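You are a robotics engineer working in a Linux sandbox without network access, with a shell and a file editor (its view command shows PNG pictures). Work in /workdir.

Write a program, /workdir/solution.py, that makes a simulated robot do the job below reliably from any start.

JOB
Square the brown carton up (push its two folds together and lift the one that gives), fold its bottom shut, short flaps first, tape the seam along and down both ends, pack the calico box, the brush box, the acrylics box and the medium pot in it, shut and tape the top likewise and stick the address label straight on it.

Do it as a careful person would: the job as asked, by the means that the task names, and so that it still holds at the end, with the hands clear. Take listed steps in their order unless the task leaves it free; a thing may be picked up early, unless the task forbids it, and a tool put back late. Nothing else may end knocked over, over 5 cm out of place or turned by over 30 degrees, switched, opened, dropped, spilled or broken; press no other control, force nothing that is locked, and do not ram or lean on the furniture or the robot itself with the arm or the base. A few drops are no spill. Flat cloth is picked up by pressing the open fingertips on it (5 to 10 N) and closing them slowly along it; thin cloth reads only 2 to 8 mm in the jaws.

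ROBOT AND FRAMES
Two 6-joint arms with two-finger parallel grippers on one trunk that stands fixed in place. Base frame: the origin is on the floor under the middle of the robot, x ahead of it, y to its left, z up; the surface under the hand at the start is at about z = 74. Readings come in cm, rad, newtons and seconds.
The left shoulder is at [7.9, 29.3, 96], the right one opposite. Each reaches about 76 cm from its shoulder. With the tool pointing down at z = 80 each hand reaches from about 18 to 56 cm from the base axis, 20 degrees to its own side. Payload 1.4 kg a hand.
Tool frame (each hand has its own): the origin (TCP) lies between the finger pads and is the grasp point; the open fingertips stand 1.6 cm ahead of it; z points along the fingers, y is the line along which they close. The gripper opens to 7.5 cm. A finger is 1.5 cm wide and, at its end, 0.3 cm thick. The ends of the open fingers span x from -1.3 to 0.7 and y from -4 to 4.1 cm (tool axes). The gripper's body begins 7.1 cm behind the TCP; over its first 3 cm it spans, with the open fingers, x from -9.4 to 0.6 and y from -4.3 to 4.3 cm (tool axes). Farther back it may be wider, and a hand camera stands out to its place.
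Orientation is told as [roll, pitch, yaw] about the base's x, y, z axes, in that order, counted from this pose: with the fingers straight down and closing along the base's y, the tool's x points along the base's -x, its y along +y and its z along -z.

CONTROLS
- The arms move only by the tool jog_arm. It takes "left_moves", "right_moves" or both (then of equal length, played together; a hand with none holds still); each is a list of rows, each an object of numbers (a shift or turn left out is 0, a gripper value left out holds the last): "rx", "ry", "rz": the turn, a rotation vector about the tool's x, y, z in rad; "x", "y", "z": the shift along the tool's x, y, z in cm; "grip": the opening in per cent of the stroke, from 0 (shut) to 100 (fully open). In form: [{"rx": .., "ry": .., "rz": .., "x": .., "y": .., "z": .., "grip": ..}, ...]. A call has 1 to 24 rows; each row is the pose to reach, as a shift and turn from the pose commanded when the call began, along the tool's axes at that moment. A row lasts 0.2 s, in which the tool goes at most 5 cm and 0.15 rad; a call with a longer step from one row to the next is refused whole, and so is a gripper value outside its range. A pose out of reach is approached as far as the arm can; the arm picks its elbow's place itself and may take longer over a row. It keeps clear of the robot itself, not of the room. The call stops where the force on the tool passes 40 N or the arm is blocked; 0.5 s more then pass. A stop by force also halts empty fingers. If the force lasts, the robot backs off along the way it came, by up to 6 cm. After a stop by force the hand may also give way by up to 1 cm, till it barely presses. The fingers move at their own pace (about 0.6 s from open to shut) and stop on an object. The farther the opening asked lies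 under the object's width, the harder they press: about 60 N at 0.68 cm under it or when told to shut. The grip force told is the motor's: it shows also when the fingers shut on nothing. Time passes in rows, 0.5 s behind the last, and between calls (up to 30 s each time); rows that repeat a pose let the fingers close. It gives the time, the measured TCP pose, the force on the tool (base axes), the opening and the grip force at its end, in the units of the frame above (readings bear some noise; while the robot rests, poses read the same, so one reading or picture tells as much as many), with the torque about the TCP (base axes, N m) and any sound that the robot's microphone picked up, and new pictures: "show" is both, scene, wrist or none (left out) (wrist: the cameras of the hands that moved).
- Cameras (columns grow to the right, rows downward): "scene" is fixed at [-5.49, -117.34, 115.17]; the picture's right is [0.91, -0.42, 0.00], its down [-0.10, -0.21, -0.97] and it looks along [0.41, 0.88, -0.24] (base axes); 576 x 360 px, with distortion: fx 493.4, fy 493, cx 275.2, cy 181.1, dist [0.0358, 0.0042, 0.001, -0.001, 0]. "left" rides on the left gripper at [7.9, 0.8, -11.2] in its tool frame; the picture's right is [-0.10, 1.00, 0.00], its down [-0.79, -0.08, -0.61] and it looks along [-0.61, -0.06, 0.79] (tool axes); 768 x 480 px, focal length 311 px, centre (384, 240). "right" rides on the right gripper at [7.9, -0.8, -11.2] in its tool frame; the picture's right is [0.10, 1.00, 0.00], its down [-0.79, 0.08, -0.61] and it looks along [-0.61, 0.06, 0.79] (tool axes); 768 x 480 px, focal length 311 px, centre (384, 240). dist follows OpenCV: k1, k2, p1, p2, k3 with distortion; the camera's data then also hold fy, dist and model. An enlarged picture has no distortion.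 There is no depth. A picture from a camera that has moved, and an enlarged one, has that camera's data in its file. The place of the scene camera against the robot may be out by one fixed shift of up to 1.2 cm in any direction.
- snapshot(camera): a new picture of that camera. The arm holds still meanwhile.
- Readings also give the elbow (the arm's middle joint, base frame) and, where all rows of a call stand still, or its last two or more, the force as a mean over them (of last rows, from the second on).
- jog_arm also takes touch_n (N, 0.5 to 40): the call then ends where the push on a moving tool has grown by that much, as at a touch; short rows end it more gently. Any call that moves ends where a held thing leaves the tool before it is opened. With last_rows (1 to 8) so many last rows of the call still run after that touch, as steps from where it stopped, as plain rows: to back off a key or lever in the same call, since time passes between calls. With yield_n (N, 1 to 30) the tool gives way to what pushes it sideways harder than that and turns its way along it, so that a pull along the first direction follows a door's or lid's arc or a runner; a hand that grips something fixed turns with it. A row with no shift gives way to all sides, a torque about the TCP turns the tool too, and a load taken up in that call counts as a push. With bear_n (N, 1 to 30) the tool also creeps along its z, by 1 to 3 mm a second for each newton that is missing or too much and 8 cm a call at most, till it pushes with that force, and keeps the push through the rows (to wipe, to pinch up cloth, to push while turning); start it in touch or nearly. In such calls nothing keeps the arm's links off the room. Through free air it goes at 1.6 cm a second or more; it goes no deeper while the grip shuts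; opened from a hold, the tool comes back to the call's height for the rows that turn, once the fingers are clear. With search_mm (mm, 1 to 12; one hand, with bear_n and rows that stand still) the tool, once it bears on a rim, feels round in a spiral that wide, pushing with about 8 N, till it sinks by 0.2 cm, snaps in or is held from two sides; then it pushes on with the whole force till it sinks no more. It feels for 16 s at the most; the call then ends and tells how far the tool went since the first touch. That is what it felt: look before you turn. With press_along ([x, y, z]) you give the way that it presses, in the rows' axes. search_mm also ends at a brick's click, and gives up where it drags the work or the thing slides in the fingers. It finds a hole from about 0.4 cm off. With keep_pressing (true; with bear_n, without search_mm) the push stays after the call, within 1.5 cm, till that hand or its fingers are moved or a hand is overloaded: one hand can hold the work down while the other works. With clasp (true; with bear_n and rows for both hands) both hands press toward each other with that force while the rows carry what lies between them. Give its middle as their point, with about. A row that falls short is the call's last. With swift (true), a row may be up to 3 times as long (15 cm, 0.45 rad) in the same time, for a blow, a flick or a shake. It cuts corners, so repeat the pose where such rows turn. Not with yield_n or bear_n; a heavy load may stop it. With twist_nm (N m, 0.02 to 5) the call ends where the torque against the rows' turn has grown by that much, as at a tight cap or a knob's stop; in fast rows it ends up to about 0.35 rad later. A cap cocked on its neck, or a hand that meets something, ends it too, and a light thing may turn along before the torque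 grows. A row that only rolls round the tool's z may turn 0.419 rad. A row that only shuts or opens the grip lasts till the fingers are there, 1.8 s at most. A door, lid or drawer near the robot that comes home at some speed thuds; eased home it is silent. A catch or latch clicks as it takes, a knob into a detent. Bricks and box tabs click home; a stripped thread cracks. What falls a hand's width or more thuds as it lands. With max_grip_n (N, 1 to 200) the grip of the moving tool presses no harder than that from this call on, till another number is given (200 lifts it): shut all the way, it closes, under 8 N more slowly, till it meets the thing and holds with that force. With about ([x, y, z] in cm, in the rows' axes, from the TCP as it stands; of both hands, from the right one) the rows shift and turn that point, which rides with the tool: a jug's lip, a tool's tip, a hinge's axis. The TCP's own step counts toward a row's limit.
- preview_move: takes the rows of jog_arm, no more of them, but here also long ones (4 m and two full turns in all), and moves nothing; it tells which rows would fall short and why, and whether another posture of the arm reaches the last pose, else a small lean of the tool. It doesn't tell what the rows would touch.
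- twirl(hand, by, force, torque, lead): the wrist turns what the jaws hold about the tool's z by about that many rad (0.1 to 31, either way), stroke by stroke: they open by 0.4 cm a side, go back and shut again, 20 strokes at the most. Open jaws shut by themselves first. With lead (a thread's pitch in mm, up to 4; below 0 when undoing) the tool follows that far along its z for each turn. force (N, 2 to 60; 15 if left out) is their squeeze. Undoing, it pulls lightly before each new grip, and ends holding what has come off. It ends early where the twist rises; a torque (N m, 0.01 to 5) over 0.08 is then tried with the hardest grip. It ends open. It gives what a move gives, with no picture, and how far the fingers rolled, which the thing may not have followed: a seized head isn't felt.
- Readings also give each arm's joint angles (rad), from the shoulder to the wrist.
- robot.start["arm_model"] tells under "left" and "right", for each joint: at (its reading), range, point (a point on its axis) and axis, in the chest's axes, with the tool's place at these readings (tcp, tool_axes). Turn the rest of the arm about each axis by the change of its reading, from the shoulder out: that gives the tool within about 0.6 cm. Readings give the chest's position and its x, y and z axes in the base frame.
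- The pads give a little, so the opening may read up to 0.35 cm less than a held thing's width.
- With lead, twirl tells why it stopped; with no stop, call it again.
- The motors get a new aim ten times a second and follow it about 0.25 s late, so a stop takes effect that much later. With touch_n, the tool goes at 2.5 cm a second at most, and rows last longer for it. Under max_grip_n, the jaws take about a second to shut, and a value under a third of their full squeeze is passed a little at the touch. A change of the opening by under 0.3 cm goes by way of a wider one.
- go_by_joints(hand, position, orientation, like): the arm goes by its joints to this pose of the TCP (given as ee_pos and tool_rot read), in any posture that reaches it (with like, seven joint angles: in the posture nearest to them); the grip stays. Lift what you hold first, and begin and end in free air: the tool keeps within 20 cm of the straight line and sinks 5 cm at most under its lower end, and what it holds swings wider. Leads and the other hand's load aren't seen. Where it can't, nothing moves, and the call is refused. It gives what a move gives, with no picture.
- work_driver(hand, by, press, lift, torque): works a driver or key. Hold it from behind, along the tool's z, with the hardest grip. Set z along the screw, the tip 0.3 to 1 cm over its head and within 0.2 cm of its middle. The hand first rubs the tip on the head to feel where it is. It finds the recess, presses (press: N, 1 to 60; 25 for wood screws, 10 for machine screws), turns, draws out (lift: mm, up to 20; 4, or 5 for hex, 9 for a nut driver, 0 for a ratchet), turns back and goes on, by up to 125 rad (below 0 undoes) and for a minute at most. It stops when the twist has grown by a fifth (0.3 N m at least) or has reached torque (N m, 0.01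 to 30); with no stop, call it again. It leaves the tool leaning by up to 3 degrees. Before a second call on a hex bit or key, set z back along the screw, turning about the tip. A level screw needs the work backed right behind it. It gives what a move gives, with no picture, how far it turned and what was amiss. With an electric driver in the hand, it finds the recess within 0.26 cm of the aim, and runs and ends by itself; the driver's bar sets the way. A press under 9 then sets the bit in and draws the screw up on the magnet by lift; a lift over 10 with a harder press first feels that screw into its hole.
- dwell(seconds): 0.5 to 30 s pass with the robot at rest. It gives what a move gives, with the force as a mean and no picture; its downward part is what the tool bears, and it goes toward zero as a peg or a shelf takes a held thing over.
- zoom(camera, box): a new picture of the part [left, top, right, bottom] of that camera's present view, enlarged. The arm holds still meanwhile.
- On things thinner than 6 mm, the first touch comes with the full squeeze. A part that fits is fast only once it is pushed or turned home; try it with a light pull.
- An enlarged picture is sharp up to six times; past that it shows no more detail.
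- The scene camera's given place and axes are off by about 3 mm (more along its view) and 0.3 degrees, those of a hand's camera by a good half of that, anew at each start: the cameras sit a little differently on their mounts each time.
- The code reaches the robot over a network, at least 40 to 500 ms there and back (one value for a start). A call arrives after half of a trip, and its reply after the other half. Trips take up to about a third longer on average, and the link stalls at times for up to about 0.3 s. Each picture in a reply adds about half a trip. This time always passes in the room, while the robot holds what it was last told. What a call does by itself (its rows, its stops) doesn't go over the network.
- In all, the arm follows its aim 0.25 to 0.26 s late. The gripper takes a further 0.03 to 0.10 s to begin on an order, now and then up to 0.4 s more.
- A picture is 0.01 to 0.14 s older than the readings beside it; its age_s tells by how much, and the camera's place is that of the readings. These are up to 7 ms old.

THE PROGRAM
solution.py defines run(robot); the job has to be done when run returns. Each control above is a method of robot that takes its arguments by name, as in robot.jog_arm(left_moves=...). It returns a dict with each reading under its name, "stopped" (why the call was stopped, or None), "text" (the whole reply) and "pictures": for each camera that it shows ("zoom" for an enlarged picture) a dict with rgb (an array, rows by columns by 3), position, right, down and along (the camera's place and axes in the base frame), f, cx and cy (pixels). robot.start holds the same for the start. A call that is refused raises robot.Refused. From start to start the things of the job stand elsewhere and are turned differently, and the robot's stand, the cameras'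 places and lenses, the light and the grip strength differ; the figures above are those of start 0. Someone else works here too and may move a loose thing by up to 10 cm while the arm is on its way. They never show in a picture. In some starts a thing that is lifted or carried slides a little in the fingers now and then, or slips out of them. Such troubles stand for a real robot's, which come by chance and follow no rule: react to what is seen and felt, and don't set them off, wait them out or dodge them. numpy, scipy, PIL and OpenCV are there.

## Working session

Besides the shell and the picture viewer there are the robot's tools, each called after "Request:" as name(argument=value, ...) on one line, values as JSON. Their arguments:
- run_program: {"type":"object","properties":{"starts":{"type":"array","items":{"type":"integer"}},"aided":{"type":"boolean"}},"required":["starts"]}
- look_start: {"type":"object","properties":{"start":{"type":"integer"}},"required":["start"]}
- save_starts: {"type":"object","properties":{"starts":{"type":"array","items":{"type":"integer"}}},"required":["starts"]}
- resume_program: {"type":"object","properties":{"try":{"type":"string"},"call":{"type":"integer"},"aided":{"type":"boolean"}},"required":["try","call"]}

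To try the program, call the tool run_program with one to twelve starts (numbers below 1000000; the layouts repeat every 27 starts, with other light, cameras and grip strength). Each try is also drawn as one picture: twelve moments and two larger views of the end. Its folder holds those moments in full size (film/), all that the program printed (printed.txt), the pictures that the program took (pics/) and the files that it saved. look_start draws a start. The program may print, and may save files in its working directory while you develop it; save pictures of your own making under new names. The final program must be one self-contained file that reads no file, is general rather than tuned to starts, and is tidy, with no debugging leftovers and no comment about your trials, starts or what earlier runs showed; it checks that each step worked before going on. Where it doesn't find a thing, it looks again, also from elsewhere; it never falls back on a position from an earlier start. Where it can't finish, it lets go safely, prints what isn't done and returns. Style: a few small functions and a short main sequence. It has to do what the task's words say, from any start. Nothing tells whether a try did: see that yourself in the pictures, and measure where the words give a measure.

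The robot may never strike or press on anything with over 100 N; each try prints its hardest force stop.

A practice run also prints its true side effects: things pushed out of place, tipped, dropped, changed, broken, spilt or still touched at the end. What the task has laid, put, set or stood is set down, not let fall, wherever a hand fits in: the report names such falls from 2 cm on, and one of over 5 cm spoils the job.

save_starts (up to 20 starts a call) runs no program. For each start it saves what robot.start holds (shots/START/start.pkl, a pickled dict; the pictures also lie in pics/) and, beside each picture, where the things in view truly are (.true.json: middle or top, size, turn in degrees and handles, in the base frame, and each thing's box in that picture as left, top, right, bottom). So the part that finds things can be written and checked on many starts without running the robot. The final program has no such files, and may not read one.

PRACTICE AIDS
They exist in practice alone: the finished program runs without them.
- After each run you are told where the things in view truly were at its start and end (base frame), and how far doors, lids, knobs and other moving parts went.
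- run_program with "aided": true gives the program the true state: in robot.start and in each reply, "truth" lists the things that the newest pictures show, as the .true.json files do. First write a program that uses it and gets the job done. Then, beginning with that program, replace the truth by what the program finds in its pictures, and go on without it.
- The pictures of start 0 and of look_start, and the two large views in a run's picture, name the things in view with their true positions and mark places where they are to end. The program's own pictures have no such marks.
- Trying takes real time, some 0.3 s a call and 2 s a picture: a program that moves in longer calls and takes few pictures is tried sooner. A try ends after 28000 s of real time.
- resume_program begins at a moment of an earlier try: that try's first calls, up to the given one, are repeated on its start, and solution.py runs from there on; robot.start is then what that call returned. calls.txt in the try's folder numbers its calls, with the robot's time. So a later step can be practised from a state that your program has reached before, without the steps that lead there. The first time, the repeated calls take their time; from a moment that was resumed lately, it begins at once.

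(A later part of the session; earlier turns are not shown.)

View /workdir/tmp/a.png

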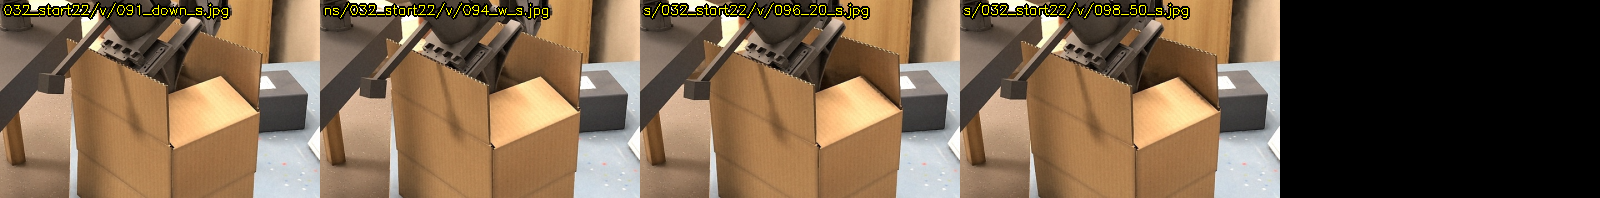

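```bash
cd /workdir && ls && cat src/a_core.py
```

```text
__pycache__
exp
mk
pics
runs
shots
show
solution.py
src
start0
tmp
tools
import itertools

import cv2
import numpy as np
from scipy import sparse
from scipy.optimize import least_squares
from scipy.sparse.csgraph import connected_components
from scipy.spatial.transform import Rotation

HANDS = ('left', 'right')
TABLE = 74.0

# ---------------------------------------------------------------- geometry


def turn(axis, degrees):
    """The pose that turns about x, y or z."""
    i, j = {'x': (1, 2), 'y': (2, 0), 'z': (0, 1)}[axis]
    c, s = np.cos(np.radians(degrees)), np.sin(np.radians(degrees))
    T = np.eye(4)
    T[i, i], T[i, j], T[j, i], T[j, j] = c, -s, s, c
    return T


def shift(x=0.0, y=0.0, z=0.0):
    T = np.eye(4)
    T[:3, 3] = x, y, z
    return T


def pose(position, R):
    T = shift(*position)
    T[:3, :3] = R
    return T


def inv(T):
    return pose(-T[:3, :3].T @ T[:3, 3], T[:3, :3].T)


def apply(T, points):
    return np.asarray(points, float) @ T[:3, :3].T + T[:3, 3]


def unit(v):
    return np.asarray(v, float) / np.linalg.norm(v, axis=-1, keepdims=True)


def rotvec(R):
    return Rotation.from_matrix(R[:3, :3]).as_rotvec()


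def matrix(vector):
    return cv2.Rodrigues(np.asarray(vector, float))[0]


def blend(A, B, s):
    return pose(A[:3, 3] * (1 - s) + B[:3, 3] * s, matrix(s * rotvec(B @ inv(A))) @ A[:3, :3])


def gap(A, B):
    """Distance (cm) and angle (degrees) between two poses."""
    cosine = (np.trace(A[:3, :3].T @ B[:3, :3]) - 1) / 2
    return np.linalg.norm(A[:3, 3] - B[:3, 3]), np.degrees(np.arccos(np.clip(cosine, -1, 1)))


def wrap(degrees, period=360.0):
    return (degrees + period / 2) % period - period / 2


def heading(v):
    return np.degrees(np.arctan2(v[1], v[0]))


# ---------------------------------------------------------------- the arms

LIMITS = np.array([[-2.583, 3.019], [-1.536, 2.059], [0.30, 3.054],
                   [-1.536, 1.536], [0.035, 3.107], [-2.059, 2.059]])
FRICTION = np.radians([0.4, 1.25, 1.15, 1.05, 0.9, 0.75])   # how far each joint trails its aim
PLAY = np.radians([0.36, 0.1, 0.06, 0.38, 0.36, 0.87])      # how far each link trails its motor
STIFFNESS = np.array([8000, 8000, 8000, 1000, 1000, 1000])  # N cm per rad
TIP = np.array([-0.3, 0.0, 1.6])
DOWN = turn('y', 180)


class Unfinished(Exception):
    """A step of the job could not be done."""


class Arm:
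    """One arm's kinematics and what is known of its state."""

    def __init__(self, hand, start):
        self.hand, self.side = hand, 1 if hand == 'right' else -1
        self.base = np.array([6.0, -30.0 * self.side, 96.0])
        self.offset, self.lead, self.bias = np.zeros((3, 6))
        self.drift, self.push = np.zeros((2, 3))
        self.tip = TIP
        self.read(start)
        self.aim = self.motors.copy()
        self.goal = self.motors.copy()
        view = start['pictures'][hand]
        axes = Rotation.from_matrix(np.array([view['right'], view['down'], view['along']]).T)
        self.camera = inv(self.fk(self.motors)) @ pose(view['position'], axes.as_matrix())

    def read(self, reply):
        self.motors = np.delete(reply[self.hand + '_joint angles'], 2)
        self.width = reply[self.hand + '_gripper_width']
        self.force = np.array(reply[self.hand + '_wrist_force'])

    @property
    def joints(self):
        """The true joint angles: the motors', their zero errors and the gears' play."""
        return self.motors + self.offset + PLAY * np.tanh((self.motors - self.aim) / 0.01)

    @property
    def pose(self):
        return self.fk(self.joints)

    def chain(self, q):
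        """The tool's pose, and a point on and the direction of each joint's axis."""
        d, s = np.degrees(q), self.side
        links = [shift(*self.base + self.drift) @ turn('z', s * d[0]), shift(2) @ turn('y', d[1]),
                 shift(z=26.4) @ turn('y', d[2]), shift(-6, 0, 24.5) @ turn('y', d[3]),
                 shift(z=7.4) @ turn('x', s * (d[4] - 90)), turn('z', s * d[5])]
        frames = np.array(list(itertools.accumulate(links, np.matmul)))
        axes = frames[range(6), :3, [2, 1, 1, 1, 0, 2]] * np.array([s, 1, 1, 1, s, s])[:, None]
        return frames[5] @ shift(4.4, 0, 16.63), frames[:, :3, 3], axes

    def fk(self, q):
        return self.chain(q)[0]

    def ik(self, T):
        """Joint angles for a pose, and the room (rad) left to the nearest limit."""
        wrist = apply(T, [-4.4, 0, -16.63]) - self.base - self.drift
        yaw = np.arctan2(wrist[1], wrist[0])
        R = (turn('z', -np.degrees(yaw)) @ T)[:3, :3]
        pitch = np.arctan2(R[0, 2], R[2, 2]) % (2 * np.pi)
        bend = -np.arcsin(np.clip(R[1, 2], -1, 1))
        roll = np.arctan2(R[1, 0], R[1, 1])
        r = np.hypot(*wrist[:2]) - 2 - 7.4 * np.sin(pitch)
        z = wrist[2] - 7.4 * np.cos(pitch)
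        upper, fore, crook = 26.4, np.hypot(24.5, 6), np.arctan2(6, 24.5)
        cosine = (r * r + z * z - upper ** 2 - fore ** 2) / (2 * upper * fore)
        elbow = np.arccos(np.clip(cosine, -1, 1))
        lift = np.arctan2(r, z) - np.arctan2(fore * np.sin(elbow), upper + fore * np.cos(elbow))
        q = np.array([self.side * yaw, lift, elbow + crook, pitch - lift - elbow - crook,
                      np.pi / 2 + self.side * bend, self.side * roll])
        motors = q - self.offset
        room = min(np.min(motors - LIMITS[:, 0]), np.min(LIMITS[:, 1] - motors))
        return q, room - 3 * max(cosine - 1, 0)

    def aim_for(self, q):
        """The motors' aim that takes the joints on to q against their friction."""
        most = FRICTION + PLAY
        self.lead = np.clip(self.lead + 4 * (q - self.goal), -most, most)
        self.goal = q
        aim = q - self.offset + self.lead + self.bias + self.strain(q)
        return np.clip(aim, LIMITS[:, 0] + 0.01, LIMITS[:, 1] - 0.01)

    def strain(self, q):
        """How far the soft joints give under the push that the fingertips are to exert."""
        T, points, axes = self.chain(q)
        return np.cross(axes, apply(T, self.tip) - points) @ self.push / STIFFNESS


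class Rig:
    """Moves the hands along paths of true poses and takes pictures."""

    def __init__(self, robot):
        self.robot = robot
        self.arms = {hand: Arm(hand, robot.start) for hand in HANDS}
        self.left, self.right = self.arms['left'], self.arms['right']
        self.reply = robot.start

    def play(self, aims, grips=None, **options):
        """Send rows of motor aims; tells why the robot stopped, or None."""
        grips = grips or {}
        aims = self.subdivide(aims)
        for first in range(0, max(map(len, aims.values())), 24):
            moves = {}
            for hand, rows in aims.items():
                arm = self.arms[hand]
                steps = [inv(arm.fk(arm.aim)) @ arm.fk(q) for q in rows[first:first + 24]]
                moves[hand + '_moves'] = [
                    dict(zip(('x', 'y', 'z', 'rx', 'ry', 'rz'), map(float, np.r_[D[:3, 3], rotvec(D)]))) for D in steps]
                if hand in grips:
                    widths = np.atleast_1d(grips[hand])
                    widths = np.interp(np.linspace(0, 1, len(rows)), np.linspace(0, 1, len(widths)), widths)
                    for row, width in zip(moves[hand + '_moves'], widths[first:]):
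                        row['grip'] = float(np.clip(width / 0.075, 0, 100))
            self.reply = self.robot.jog_arm(**moves, **options)
            for arm in self.arms.values():
                arm.read(self.reply)
            for hand, rows in aims.items():
                arm = self.arms[hand]
                arm.aim = rows[first:first + 24][-1]
                if self.reply['stopped']:
                    arm.aim, arm.lead, arm.bias, arm.push = arm.motors.copy(), np.zeros(6), np.zeros(6), np.zeros(3)
                    arm.goal = arm.joints
            if self.reply['stopped']:
                return self.reply['stopped']
        return None

    def subdivide(self, aims):
        """Split rows that are longer than the controller allows."""
        rows = {hand: [self.arms[hand].aim] for hand in aims}
        for step in zip(*aims.values()):
            step = dict(zip(aims, step))
            last = {hand: rows[hand][-1] for hand in aims}
            gaps = [gap(self.arms[h].fk(last[h]), self.arms[h].fk(step[h])) for h in aims]
            n = int(np.max(np.array(gaps) / [4.6, 7.9])) + 1
            for hand in aims:
                rows[hand] += list(np.linspace(last[hand], step[hand], n + 1)[1:])
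        return {hand: r[1:] for hand, r in rows.items()}

    def run_joints(self, paths, grips=None, hold=1, **options):
        aims = {hand: [self.arms[hand].aim_for(q) for q in path] for hand, path in paths.items()}
        return self.play({hand: a + a[-1:] * hold for hand, a in aims.items()}, grips, **options)

    def move(self, left=None, right=None, speed=15.0, **options):
        """Straight moves through a pose or a list of poses; two lists run in step."""
        ways = {hand: [self.arms[hand].fk(self.arms[hand].goal)] + (way if isinstance(way, list) else [way])
                for hand, way in zip(HANDS, (left, right)) if way is not None}
        paths = {hand: [] for hand in ways}
        for k in range(1, max(map(len, ways.values()))):
            gaps = np.array([gap(way[k - 1], way[k]) for way in ways.values()])
            n = int(np.max(gaps / [0.2 * speed, min(7.0, 0.8 * speed)])) + 1
            for hand, way in ways.items():
                for i in range(n):
                    q, room = self.arms[hand].ik(blend(way[k - 1], way[k], (i + 1) / n))
                    if room < -0.12:
                        raise Unfinished(f'the {hand} hand cannot reach {way[k][:3, 3].round()}')
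                    paths[hand].append(q)
        return self.run_joints(paths, **options)

    def swing(self, left=None, right=None, **options):
        """Moves by the joints to poses or joint angles."""
        ends = {hand: self.arms[hand].ik(end)[0] if np.ndim(end) == 2 else np.array(end, float)
                for hand, end in zip(HANDS, (left, right)) if end is not None}
        n = int(max(np.abs(q - self.arms[hand].goal).max() for hand, q in ends.items()) / 0.35) + 1
        return self.run_joints({hand: list(np.linspace(self.arms[hand].goal, q, n + 1)[1:])
                                for hand, q in ends.items()}, **options)

    def settle(self, *hands, within=0.2, tries=3):
        """Correct what friction and load leave between the hands and their goals."""
        for _ in range(tries):
            aims = {}
            for hand in hands:
                arm = self.arms[hand]
                distance, angle = gap(arm.pose, arm.fk(arm.goal))
                if distance > within or angle > 6 * within:
                    miss = arm.goal - arm.joints
                    miss[np.abs(miss) < 0.002] = 0
                    arm.lead = np.where(miss == 0, arm.lead, np.sign(miss) * (FRICTION + PLAY))
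                    arm.bias = arm.bias + 0.8 * miss
                    aims[hand] = [arm.aim_for(arm.goal)] * 2
            if not aims:
                return
            self.play(aims)

    def grip(self, force=200, **widths):
        return self.play({hand: [self.arms[hand].aim] * 2 for hand in widths}, widths, max_grip_n=force)

    def look(self, camera):
        picture = self.robot.snapshot(camera=camera)['pictures'][camera]
        return View(picture, self.arms.get(camera))


def hand_at(point, along, camera_side, own=TIP):
    """The tool pose with its own point at a point, the fingers along one way and the camera on another side."""
    z = unit(along)
    y = unit(np.cross(z, camera_side))
    return pose(point, np.c_[np.cross(y, z), y, z]) @ shift(*-np.asarray(own))
```

```bash
cd /workdir && cat src/b_calib.py src/c_survey.py src/z_dev.py exp/common.py mk show
```

```text
# ---------------------------------------------------------------- pictures and calibration

class View:
    """A picture with the place of its camera."""

    def __init__(self, picture, arm=None):
        self.rgb, self.arm = picture['rgb'], arm
        self.K = np.array([[picture['f'], 0, picture['cx'] - 0.5],
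                           [0, picture.get('fy', picture['f']), picture['cy'] - 0.5], [0, 0, 1]])
        self.free = np.full(self.rgb.shape[:2], 255, np.uint8)
        if arm is None:
            self.T = pose(picture['position'], np.array([picture['right'], picture['down'], picture['along']]).T)
            if 'dist' in picture:
                self.rgb = cv2.undistort(self.rgb, self.K, np.array(picture['dist'], float))
        else:
            self.motors = arm.joints - arm.offset
            self.T = arm.pose @ arm.camera
            self.mask_gripper(arm)

    def mask_gripper(self, arm):
        half = arm.width / 2
        finger = np.array([[x, half + y, z] for xs, ys, z in (((-1.5, 0.9), (-0.3, 0.7), 2.0),
                                                            ((-9.4, 1.0), (-0.3, 2.2), -6.5))
                           for x in xs for y in ys])
        body = [[x, y, z] for x in (-9.4, 1.0) for y in (-max(half + 2.2, 4.4), max(half + 2.2, 4.4))
                for z in (-6.6, -12)]
        for part in (finger, finger * [1, -1, 1], body):
            hull = cv2.convexHull(self.project(apply(arm.pose, part)).astype(np.int32))
            cv2.fillConvexPoly(self.free, hull, 0)

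    def project(self, points):
        p = apply(inv(self.T), points) @ self.K.T
        return p[..., :2] / np.maximum(p[..., 2:], 0.5)

    def rays(self, pixels):
        pixels = np.asarray(pixels, float)
        ones = np.ones(pixels.shape[:-1] + (1,))
        return np.concatenate([pixels, ones], -1) @ np.linalg.inv(self.K).T @ self.T[:3, :3].T

    def on_level(self, pixels, z):
        rays = self.rays(pixels)
        return self.T[:3, 3] + rays * (z - self.T[2, 3]) / np.minimum(rays[..., 2:], -1e-3)

    def flatten(self, frame, size, scale):
        """The picture as it lies in a frame's xy plane (columns x, rows y), and where it is valid."""
        H = self.K @ (inv(self.T) @ frame)[:3, [0, 1, 3]] / [scale, scale, 1]
        shape = int(size[0] * scale), int(size[1] * scale)
        flat = cv2.warpPerspective(self.rgb, H, shape, flags=cv2.WARP_INVERSE_MAP | cv2.INTER_LINEAR)
        valid = cv2.warpPerspective(self.free, H, shape, flags=cv2.WARP_INVERSE_MAP | cv2.INTER_NEAREST)
        rows, columns = np.ogrid[:shape[1], :shape[0]]
        valid[H[2, 0] * columns + H[2, 1] * rows + H[2, 2] < 1] = 0
        return flat, valid


def landmarks(view):
    """SIFT features of a picture, found in its view from above."""
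    frame, scale = shift(10, -70, TABLE + 1.5), 8.0
    flat, valid = view.flatten(frame, (80, 115), scale)
    keys, codes = cv2.SIFT_create(1200, contrastThreshold=0.015).detectAndCompute(
        flat[:, :, 1], cv2.erode(valid, np.ones((9, 9))))
    keep = [i for i, key in enumerate(keys) if key.size < 13]
    places = apply(frame, np.reshape([(*keys[i].pt, 0) for i in keep], (-1, 3)) / scale)
    return dict(places=places, pixels=view.project(places), codes=codes[keep] if keep else np.zeros((0, 128)),
                angles=np.array([keys[i].angle for i in keep]))


def match(a, b, K):
    """Index pairs of the features that two pictures share."""
    none = np.zeros((0, 2), int)
    if min(len(a['codes']), len(b['codes'])) < 15:
        return none
    d = (a['codes'] ** 2).sum(1)[:, None] + (b['codes'] ** 2).sum(1) - 2 * a['codes'] @ b['codes'].T
    d[np.abs(wrap(a['angles'][:, None] - b['angles'])) > 30] = 1e9
    for axis in (0, 1):
        d[np.abs(a['places'][:, axis, None] - b['places'][:, axis]) > 14] = 1e9
    i, j = np.arange(len(d)), d.argmin(1)
    good = (d[i, j] < 0.6 * np.partition(d, 1, axis=1)[:, 1]) & (d[i, j] < 260 ** 2) & (d.argmin(0)[j] == i)
    i, j = i[good], j[good]
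    if len(i) < 12:
        return none
    fits = cv2.findEssentialMat(a['pixels'][i], b['pixels'][j], K, cv2.RANSAC, 0.999, 1.0)[1]
    return none if fits is None or np.count_nonzero(fits) < 10 else np.c_[i, j][fits.ravel() > 0]


def tracks(views):
    """Features seen in three pictures or more: rough places, and (picture, feature, pixel) sightings."""
    marks = [landmarks(view) for view in views]
    first = np.cumsum([0] + [len(m['pixels']) for m in marks])
    links = np.concatenate([match(marks[a], marks[b], views[a].K) + first[[a, b]]
                            for a, b in itertools.combinations(range(len(views)), 2)])
    graph = sparse.coo_matrix((np.ones(len(links)), links.T), shape=(first[-1],) * 2)
    label = connected_components(graph, directed=False)[1]
    owner = np.repeat(np.arange(len(views)), np.diff(first))
    pixels, places = (np.concatenate([m[key] for m in marks]) for key in ('pixels', 'places'))
    groups = [np.flatnonzero(label == k) for k in np.flatnonzero(np.bincount(label) >= 3)]
    groups = [g for g in groups if len(set(owner[g])) == len(g)]
    if len(groups) < 30:
        raise Unfinished('the cameras show too little to calibrate the arms')
    seen = np.concatenate(groups)
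    feature = np.repeat(np.arange(len(groups)), [len(g) for g in groups])
    return np.array([places[g].mean(0) for g in groups]), owner[seen], feature, pixels[seen]


def error_prior(views):
    """Inverse covariance of each picture's six joint errors and three shifts.

    One arm's pictures share their zero errors, and these leave the fingertips within millimetres."""
    zero = np.diag(np.r_[np.radians([0.6, 0.5, 0.6, 2.3, 2.3, 2.5]), 0.17, 0.17, 0.2] ** 2)
    scatter = np.diag(np.r_[np.radians([0.17, 0.17, 0.17, 0.3, 0.3, 0.45]), 0.05, 0.05, 0.05] ** 2)
    covariance = np.kron(np.eye(len(views)), scatter)
    for arm in {view.arm for view in views}:
        T, points, axes = arm.chain(np.array([0.1, 0.5, 1.58, 1.08, 1.65, 0.4]))
        tie = np.eye(9)
        tie[6:, :6] = -np.cross(axes, T[:3, 3] - points).T
        own = [float(view.arm is arm) for view in views]
        covariance += np.kron(np.outer(own, own), tie @ zero @ tie.T)
    return np.linalg.inv(covariance)


def calibrate(views):
    """Bundle adjustment for the arms' zero errors; it also corrects the pictures' places."""
    X, picture, feature, pixels = tracks(views)
    K, prior, errors = views[0].K, error_prior(views), np.zeros((len(views), 9))
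    for step in range(30):
        chains = [v.arm.chain(v.motors + e[:6]) for v, e in zip(views, errors)]
        for view, chain, error in zip(views, chains, errors):
            view.T = shift(*error[6:]) @ chain[0] @ view.arm.camera
        T = np.array([v.T for v in views])[picture]
        points, axes = (np.array([c[k] for c in chains])[picture] for k in (1, 2))
        p = np.einsum('nji,nj->ni', T[:, :3, :3], X[feature] - T[:, :3, 3])
        miss = p[:, :2] / p[:, 2:] * K[0, 0] + K[:2, 2] - pixels
        weight = 1.5 / np.sqrt(1 + (miss ** 2).sum(1) / max(0.7, 40 * 0.75 ** step) ** 2)
        lens = np.concatenate([np.broadcast_to(np.eye(2), (len(p), 2, 2)), -p[:, :2, None] / p[:, 2:, None]], 2)
        JX = lens * (K[0, 0] * weight / p[:, 2])[:, None, None] @ T[:, :3, :3].transpose(0, 2, 1)
        Jq = np.concatenate([-JX @ np.cross(axes, X[feature][:, None] - points).transpose(0, 2, 1), -JX], 2)
        change, moved = schur_step(Jq, JX, miss * weight[:, None], picture, feature, prior, errors)
        errors, X = errors + change, X + np.clip(moved, -4, 4)
    for arm in {view.arm for view in views}:
        mean = np.mean([e for v, e in zip(views, errors) if v.arm is arm], axis=0)
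        arm.offset, arm.drift, arm.goal = mean[:6], mean[6:], arm.goal + mean[:6]


def schur_step(Jq, JX, miss, picture, feature, prior, errors):
    """One Gauss-Newton step for the pictures' errors and the features' places."""
    (n, k), m = errors.shape, feature.max() + 1
    U, V, W = np.zeros((n, k, n, k)), np.tile(np.eye(3) * 1e-3, (m, 1, 1)), np.zeros((m, n, k, 3))
    gq, gX = np.zeros((n, k)), np.zeros((m, 3))
    np.add.at(U, (picture, slice(None), picture), Jq.transpose(0, 2, 1) @ Jq)
    np.add.at(V, feature, JX.transpose(0, 2, 1) @ JX)
    np.add.at(W, (feature, picture), Jq.transpose(0, 2, 1) @ JX)
    np.add.at(gq, picture, np.einsum('nij,ni->nj', Jq, miss))
    np.add.at(gX, feature, np.einsum('nij,ni->nj', JX, miss))
    W, V = W.reshape(m, k * n, 3), np.linalg.inv(V)
    WV = W @ V
    S = U.reshape(k * n, k * n) + prior - np.tensordot(WV, W, ([0, 2], [0, 2]))
    change = -np.linalg.solve(S, gq.ravel() + prior @ errors.ravel() - np.einsum('mij,mj->i', WV, gX))
    return change.reshape(n, k), -np.einsum('mij,mj->mi', V, gX + change @ W)


SURVEY = {'left': [[-0.29, 0.03, 2.27, 0.92, 0.78, 0.45], [-0.25, -0.14, 2.22, 1.11, 0.69, -0.81],
                   [0.73, -0.83, 2.23, 1.19, 1.88, -1.39], [1.14, -0.61, 2.65, 0.7, 2.29, -0.9],
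                   [0.45, 0.3, 1.18, 1.44, 1.7, -0.3]],
          'right': [[0.4, 0.45, 1.16, 1.39, 1.44, 0.19], [0.94, -0.56, 2.48, 0.68, 2.34, 0.11],
                    [-0.09, -1.0, 2.5, 1.01, 1.18, -1.67], [-0.35, -0.1, 2.27, 1.23, 0.59, -1.22],
                    [-0.27, 0.26, 1.86, 1.34, 1.0, -0.25]]}


def survey(rig):
    """Look at the table from several postures and calibrate the arms on these pictures."""
    views = [View(rig.robot.start['pictures'][hand], rig.arms[hand]) for hand in HANDS]
    for left, right in zip(*SURVEY.values()):
        rig.swing(left, right, hold=4)
        views += [rig.look(hand) for hand in HANDS]
    calibrate(views)
    return views


# ================================================================ DEV HARNESS
import pickle, os, traceback, time
np.set_printoptions(precision=1, suppress=True, linewidth=220)
_out = None
def print(*a):
    global _out
    if _out is None: _out = open('out.txt', 'a')
    _out.write(' '.join(str(x) for x in a) + '\n'); _out.flush()
class Rec:
    def __init__(s, robot, n=0):
        s.__dict__.update(r=robot, n=n, start=robot.start, Refused=robot.Refused, truth={}, t=robot.start.get('time', 0), log=[], fresh=set())
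        s.note(robot.start)
    def note(s, r):
        s.fresh = set()
        for t in r.get('truth', []):
            k = t['name'].replace('brown carton ', ''); s.truth[k] = t; s.fresh.add(k)
        s.t = r.get('time', s.t)
    def __getattr__(s, k):
        if k.startswith('__'): raise AttributeError(k)
        def call(**kw):
            s.n += 1
            r = getattr(s.r, k)(**kw); s.note(r)
            s.log.append((s.n, k, {a: b for a, b in r.items() if a not in ('pictures', 'text')}))
            extra = [l for l in r.get('text', '').split('\n') if not l.startswith(('time', 'left_', 'right_', 'chest', 'left joints', 'right joints', 'stops so')) and 'it has an f' not in l and l]
            if extra and k != 'snapshot': print(f'   [{s.n}] !!', ' / '.join(extra)[:300])
            return r
        return call
G = {}
def state():
    R = G['rec']; T = R.truth; o = ''
    f = lambda k: (f"{T[k]['now']:.0f}" + ('' if k in R.fresh else '?')) if k in T else '-'
    if 'brown carton' in T:
        c = T['brown carton']; o += f"C{c['centre']} y{c['yaw']:.0f} t{c['tilt']}{'' if 'brown carton' in R.fresh else '?'} "
    if T:
        o += 'W ' + ' '.join(f(k + ' wall') for k in ('left', 'back', 'right'))
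        for e in ('bottom', 'top'): o += f' {e[0].upper()} ' + ' '.join(k[0] + f(f'{k} {e} flap') for k in ('left', 'right', 'front', 'back'))
    return o
def say(tag, *hands):
    R = G['rec']; rig = G['rig']; o = f'[{R.n} {R.t:.0f}s] {tag}'
    for h in hands:
        a = rig.arms[{'l': 'left', 'r': 'right'}.get(h, h)]; g = a.fk(a.goal)
        o += f" | {h[0]} {a.pose[:3,3]} d{a.pose[:3,3]-g[:3,3]} a{np.degrees(rotvec(a.pose@inv(g)))} F{a.force.round(0)} w{a.width}"
    print(o, '|', state())
def shot(tag, at=None, r=22, cams=()):
    R = G['rec']
    if at is not None:
        v = G['scene']; u = v.project(at); s = r * v.K[0, 0] / np.linalg.norm(np.array(at) - v.T[:3, 3]); s = min(s, 287)
        x, y = np.clip(u[0], s, 576 - s), np.clip(u[1], s / 1.6, 360 - s / 1.6)
        p = R.zoom(camera='scene', box=[float(b) for b in (x - s, y - s / 1.6, x + s, y + s / 1.6)])['pictures']['zoom']
        keep(tag + '_s', View(p))
    for c in cams: keep(tag + '_' + c[0], G['rig'].look({'l': 'left', 'r': 'right', 's': 'scene'}.get(c, c)))
def keep(tag, view):
    R = G['rec']; os.makedirs('v', exist_ok=True)
    cv2.imwrite(f'v/{R.n:03d}_{tag}.jpg', view.rgb[:, :, ::-1], [1, 95])
    d = dict(view.__dict__); d['arm'] = None; d['hand'] = view.arm.hand if view.arm else None; d['truth'] = {k: R.truth[k] for k in R.fresh}
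    d['poses'] = {h: a.pose for h, a in G['rig'].arms.items()}; d['joints'] = {h: a.joints for h, a in G['rig'].arms.items()}; d['widths'] = {h: a.width for h, a in G['rig'].arms.items()}
    d['rgb'] = cv2.imencode('.png', view.rgb)[1]; d['free'] = cv2.imencode('.png', view.free)[1]
    d = {k: v for k, v in d.items() if not k.startswith('_')}
    pickle.dump(d, open(f'v/{R.n:03d}_{tag}.pkl', 'wb'))
def checkpoint(name, S):
    R = G['rec']; rig = G['rig']
    pickle.dump(dict(n=R.n, arms={h: a.__dict__ for h, a in rig.arms.items()}, S=S, truth=R.truth, start=G['start']), open(f'ck_{name}.pkl', 'wb'))
    print(f'== checkpoint {name} at call {R.n}, {R.t:.0f} s, real {time.time()-G["t0"]:.0f}')
def run(robot):
    G['t0'] = time.time(); cv2.setNumThreads(1)
    ck = pickle.load(open(RESUME, 'rb')) if RESUME else None
    G['rec'] = R = Rec(robot, ck['n'] if ck else 0)
    G['start'] = R.start = ck['start'] if ck else robot.start
    G['rig'] = rig = Rig(R); G['scene'] = View(R.start['pictures']['scene']); S = {}
    if ck:
        for h, d in ck['arms'].items(): rig.arms[h].__dict__.update(d)
        R.truth = {**ck['truth'], **R.truth}; S = ck['S']
    try:
        experiment(rig, S)
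    except Exception:
        print(traceback.format_exc())
    print(f'end {R.n} calls {R.t:.0f} s real {time.time()-G["t0"]:.0f} cpu {time.process_time():.0f}')
    pickle.dump(R.log, open('log.pkl', 'wb'))
def TR(k): return G['rec'].truth[k]
def flat_frame():
    # origin: on the table under the front wall's middle; x away from the robot, y to the left
    t=TR('front bottom flap'); c=np.array(TR('brown carton')['centre']); p=np.array(TR('back wall')['pivot'])
    y=unit((c-p)*[1,1,0]); return pose([c[0],c[1],74],np.c_[np.cross(y,[0,0,1]),y,[0,0,1]])
def tipF(arm,F,own=TIP): return apply(inv(F)@arm.pose,own).round(2).tolist()
def cam_at(arm,eye,target):
    best=None
    for a in range(0,360,20):
        z=unit(np.subtract(target,eye)); x=unit(np.cross(z,[np.cos(np.radians(a)),np.sin(np.radians(a)),0]))
        T=pose(eye,np.c_[x,np.cross(z,x),z])@turn('x',-24)@inv(arm.camera); q,room=arm.ik(T)
        low=apply(T,[[0,4,1.6],[0,-4,1.6],[-9.4,5,-7],[-9.4,-5,-7]])
        if low[:,2].min()<82: room-=5
        if best is None or room>best[0]: best=room,T
    print('room',best[0]); return best[1]
def zoomw(tag,arm,at,s=112):
    v=View(G['start']['pictures'][arm.hand],arm); u=v.project(at); u=np.clip(u,[s,s/1.6],[768-s,480-s/1.6])
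    p=G['rec'].zoom(camera=arm.hand,box=[float(b) for b in (u[0]-s,u[1]-s/1.6,u[0]+s,u[1]+s/1.6)])['pictures']['zoom']; keep(tag,View(p,arm))
def spit(c,psi): return shift(*c)@turn('z',psi)@turn('y',90)   # z along the axis, x down
def truthK(end='bottom'):
    T=G['rec'].truth; R=G['rec']
    p={k:np.array(T[f'{k} {end} flap']['pivot']) for k in('left','right','front','back')}; stale=[k for k in p if f'{k} {end} flap' not in R.fresh]
    if stale: print('stale',stale)
    c=(p['left']+p['right'])/2; h=wrap(heading(p['right']-p['left'])+45,180)-45; print('C',c,round(h)); return shift(*c[:2],74)@turn('z',h)
dirn=lambda h,p:(turn('z',h)@turn('y',p))[:3,0]
def onflap(a,r,o): s,c=np.sin(np.radians(a)),np.cos(np.radians(a)); return -r*s+o*c, r*c+o*s
#!/bin/bash
# usage: ./mk exp/file.py [checkpoint.pkl]
cd /workdir
{ echo "import os; os.environ['OPENBLAS_NUM_THREADS']='1'"; cat $(ls src/[a-y]_*.py) src/z_dev.py exp/common.py $1; if [ -n "$2" ]; then echo "RESUME='/workdir/$2'"; else echo "RESUME=None"; fi; } > solution.py
python3 -m py_compile solution.py; date +%T
[ -n "$2" ] && [ -z "$3" ] && python3 tools/dry.py
true
#!/bin/bash
# usage: ./show [cols] [width] [glob]  : montage of the last run's views + its log
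cd /workdir; n=$(ls -d runs/* | tail -1 | cut -d_ -f1); date +%T
for d in ${n}_*; do echo "## $d"; cat $d/out.txt; done
python3 -c "import cv2,numpy;cv2.imwrite('tmp/a.png',numpy.zeros((20,20),'uint8'))"; f=$(ls ${n}_*/v/${3:-*}.jpg 2>/dev/null); [ -n "$f" ] && python3 tools/mont.py tmp/a.png ${1:-3} ${2:-512} $f
```

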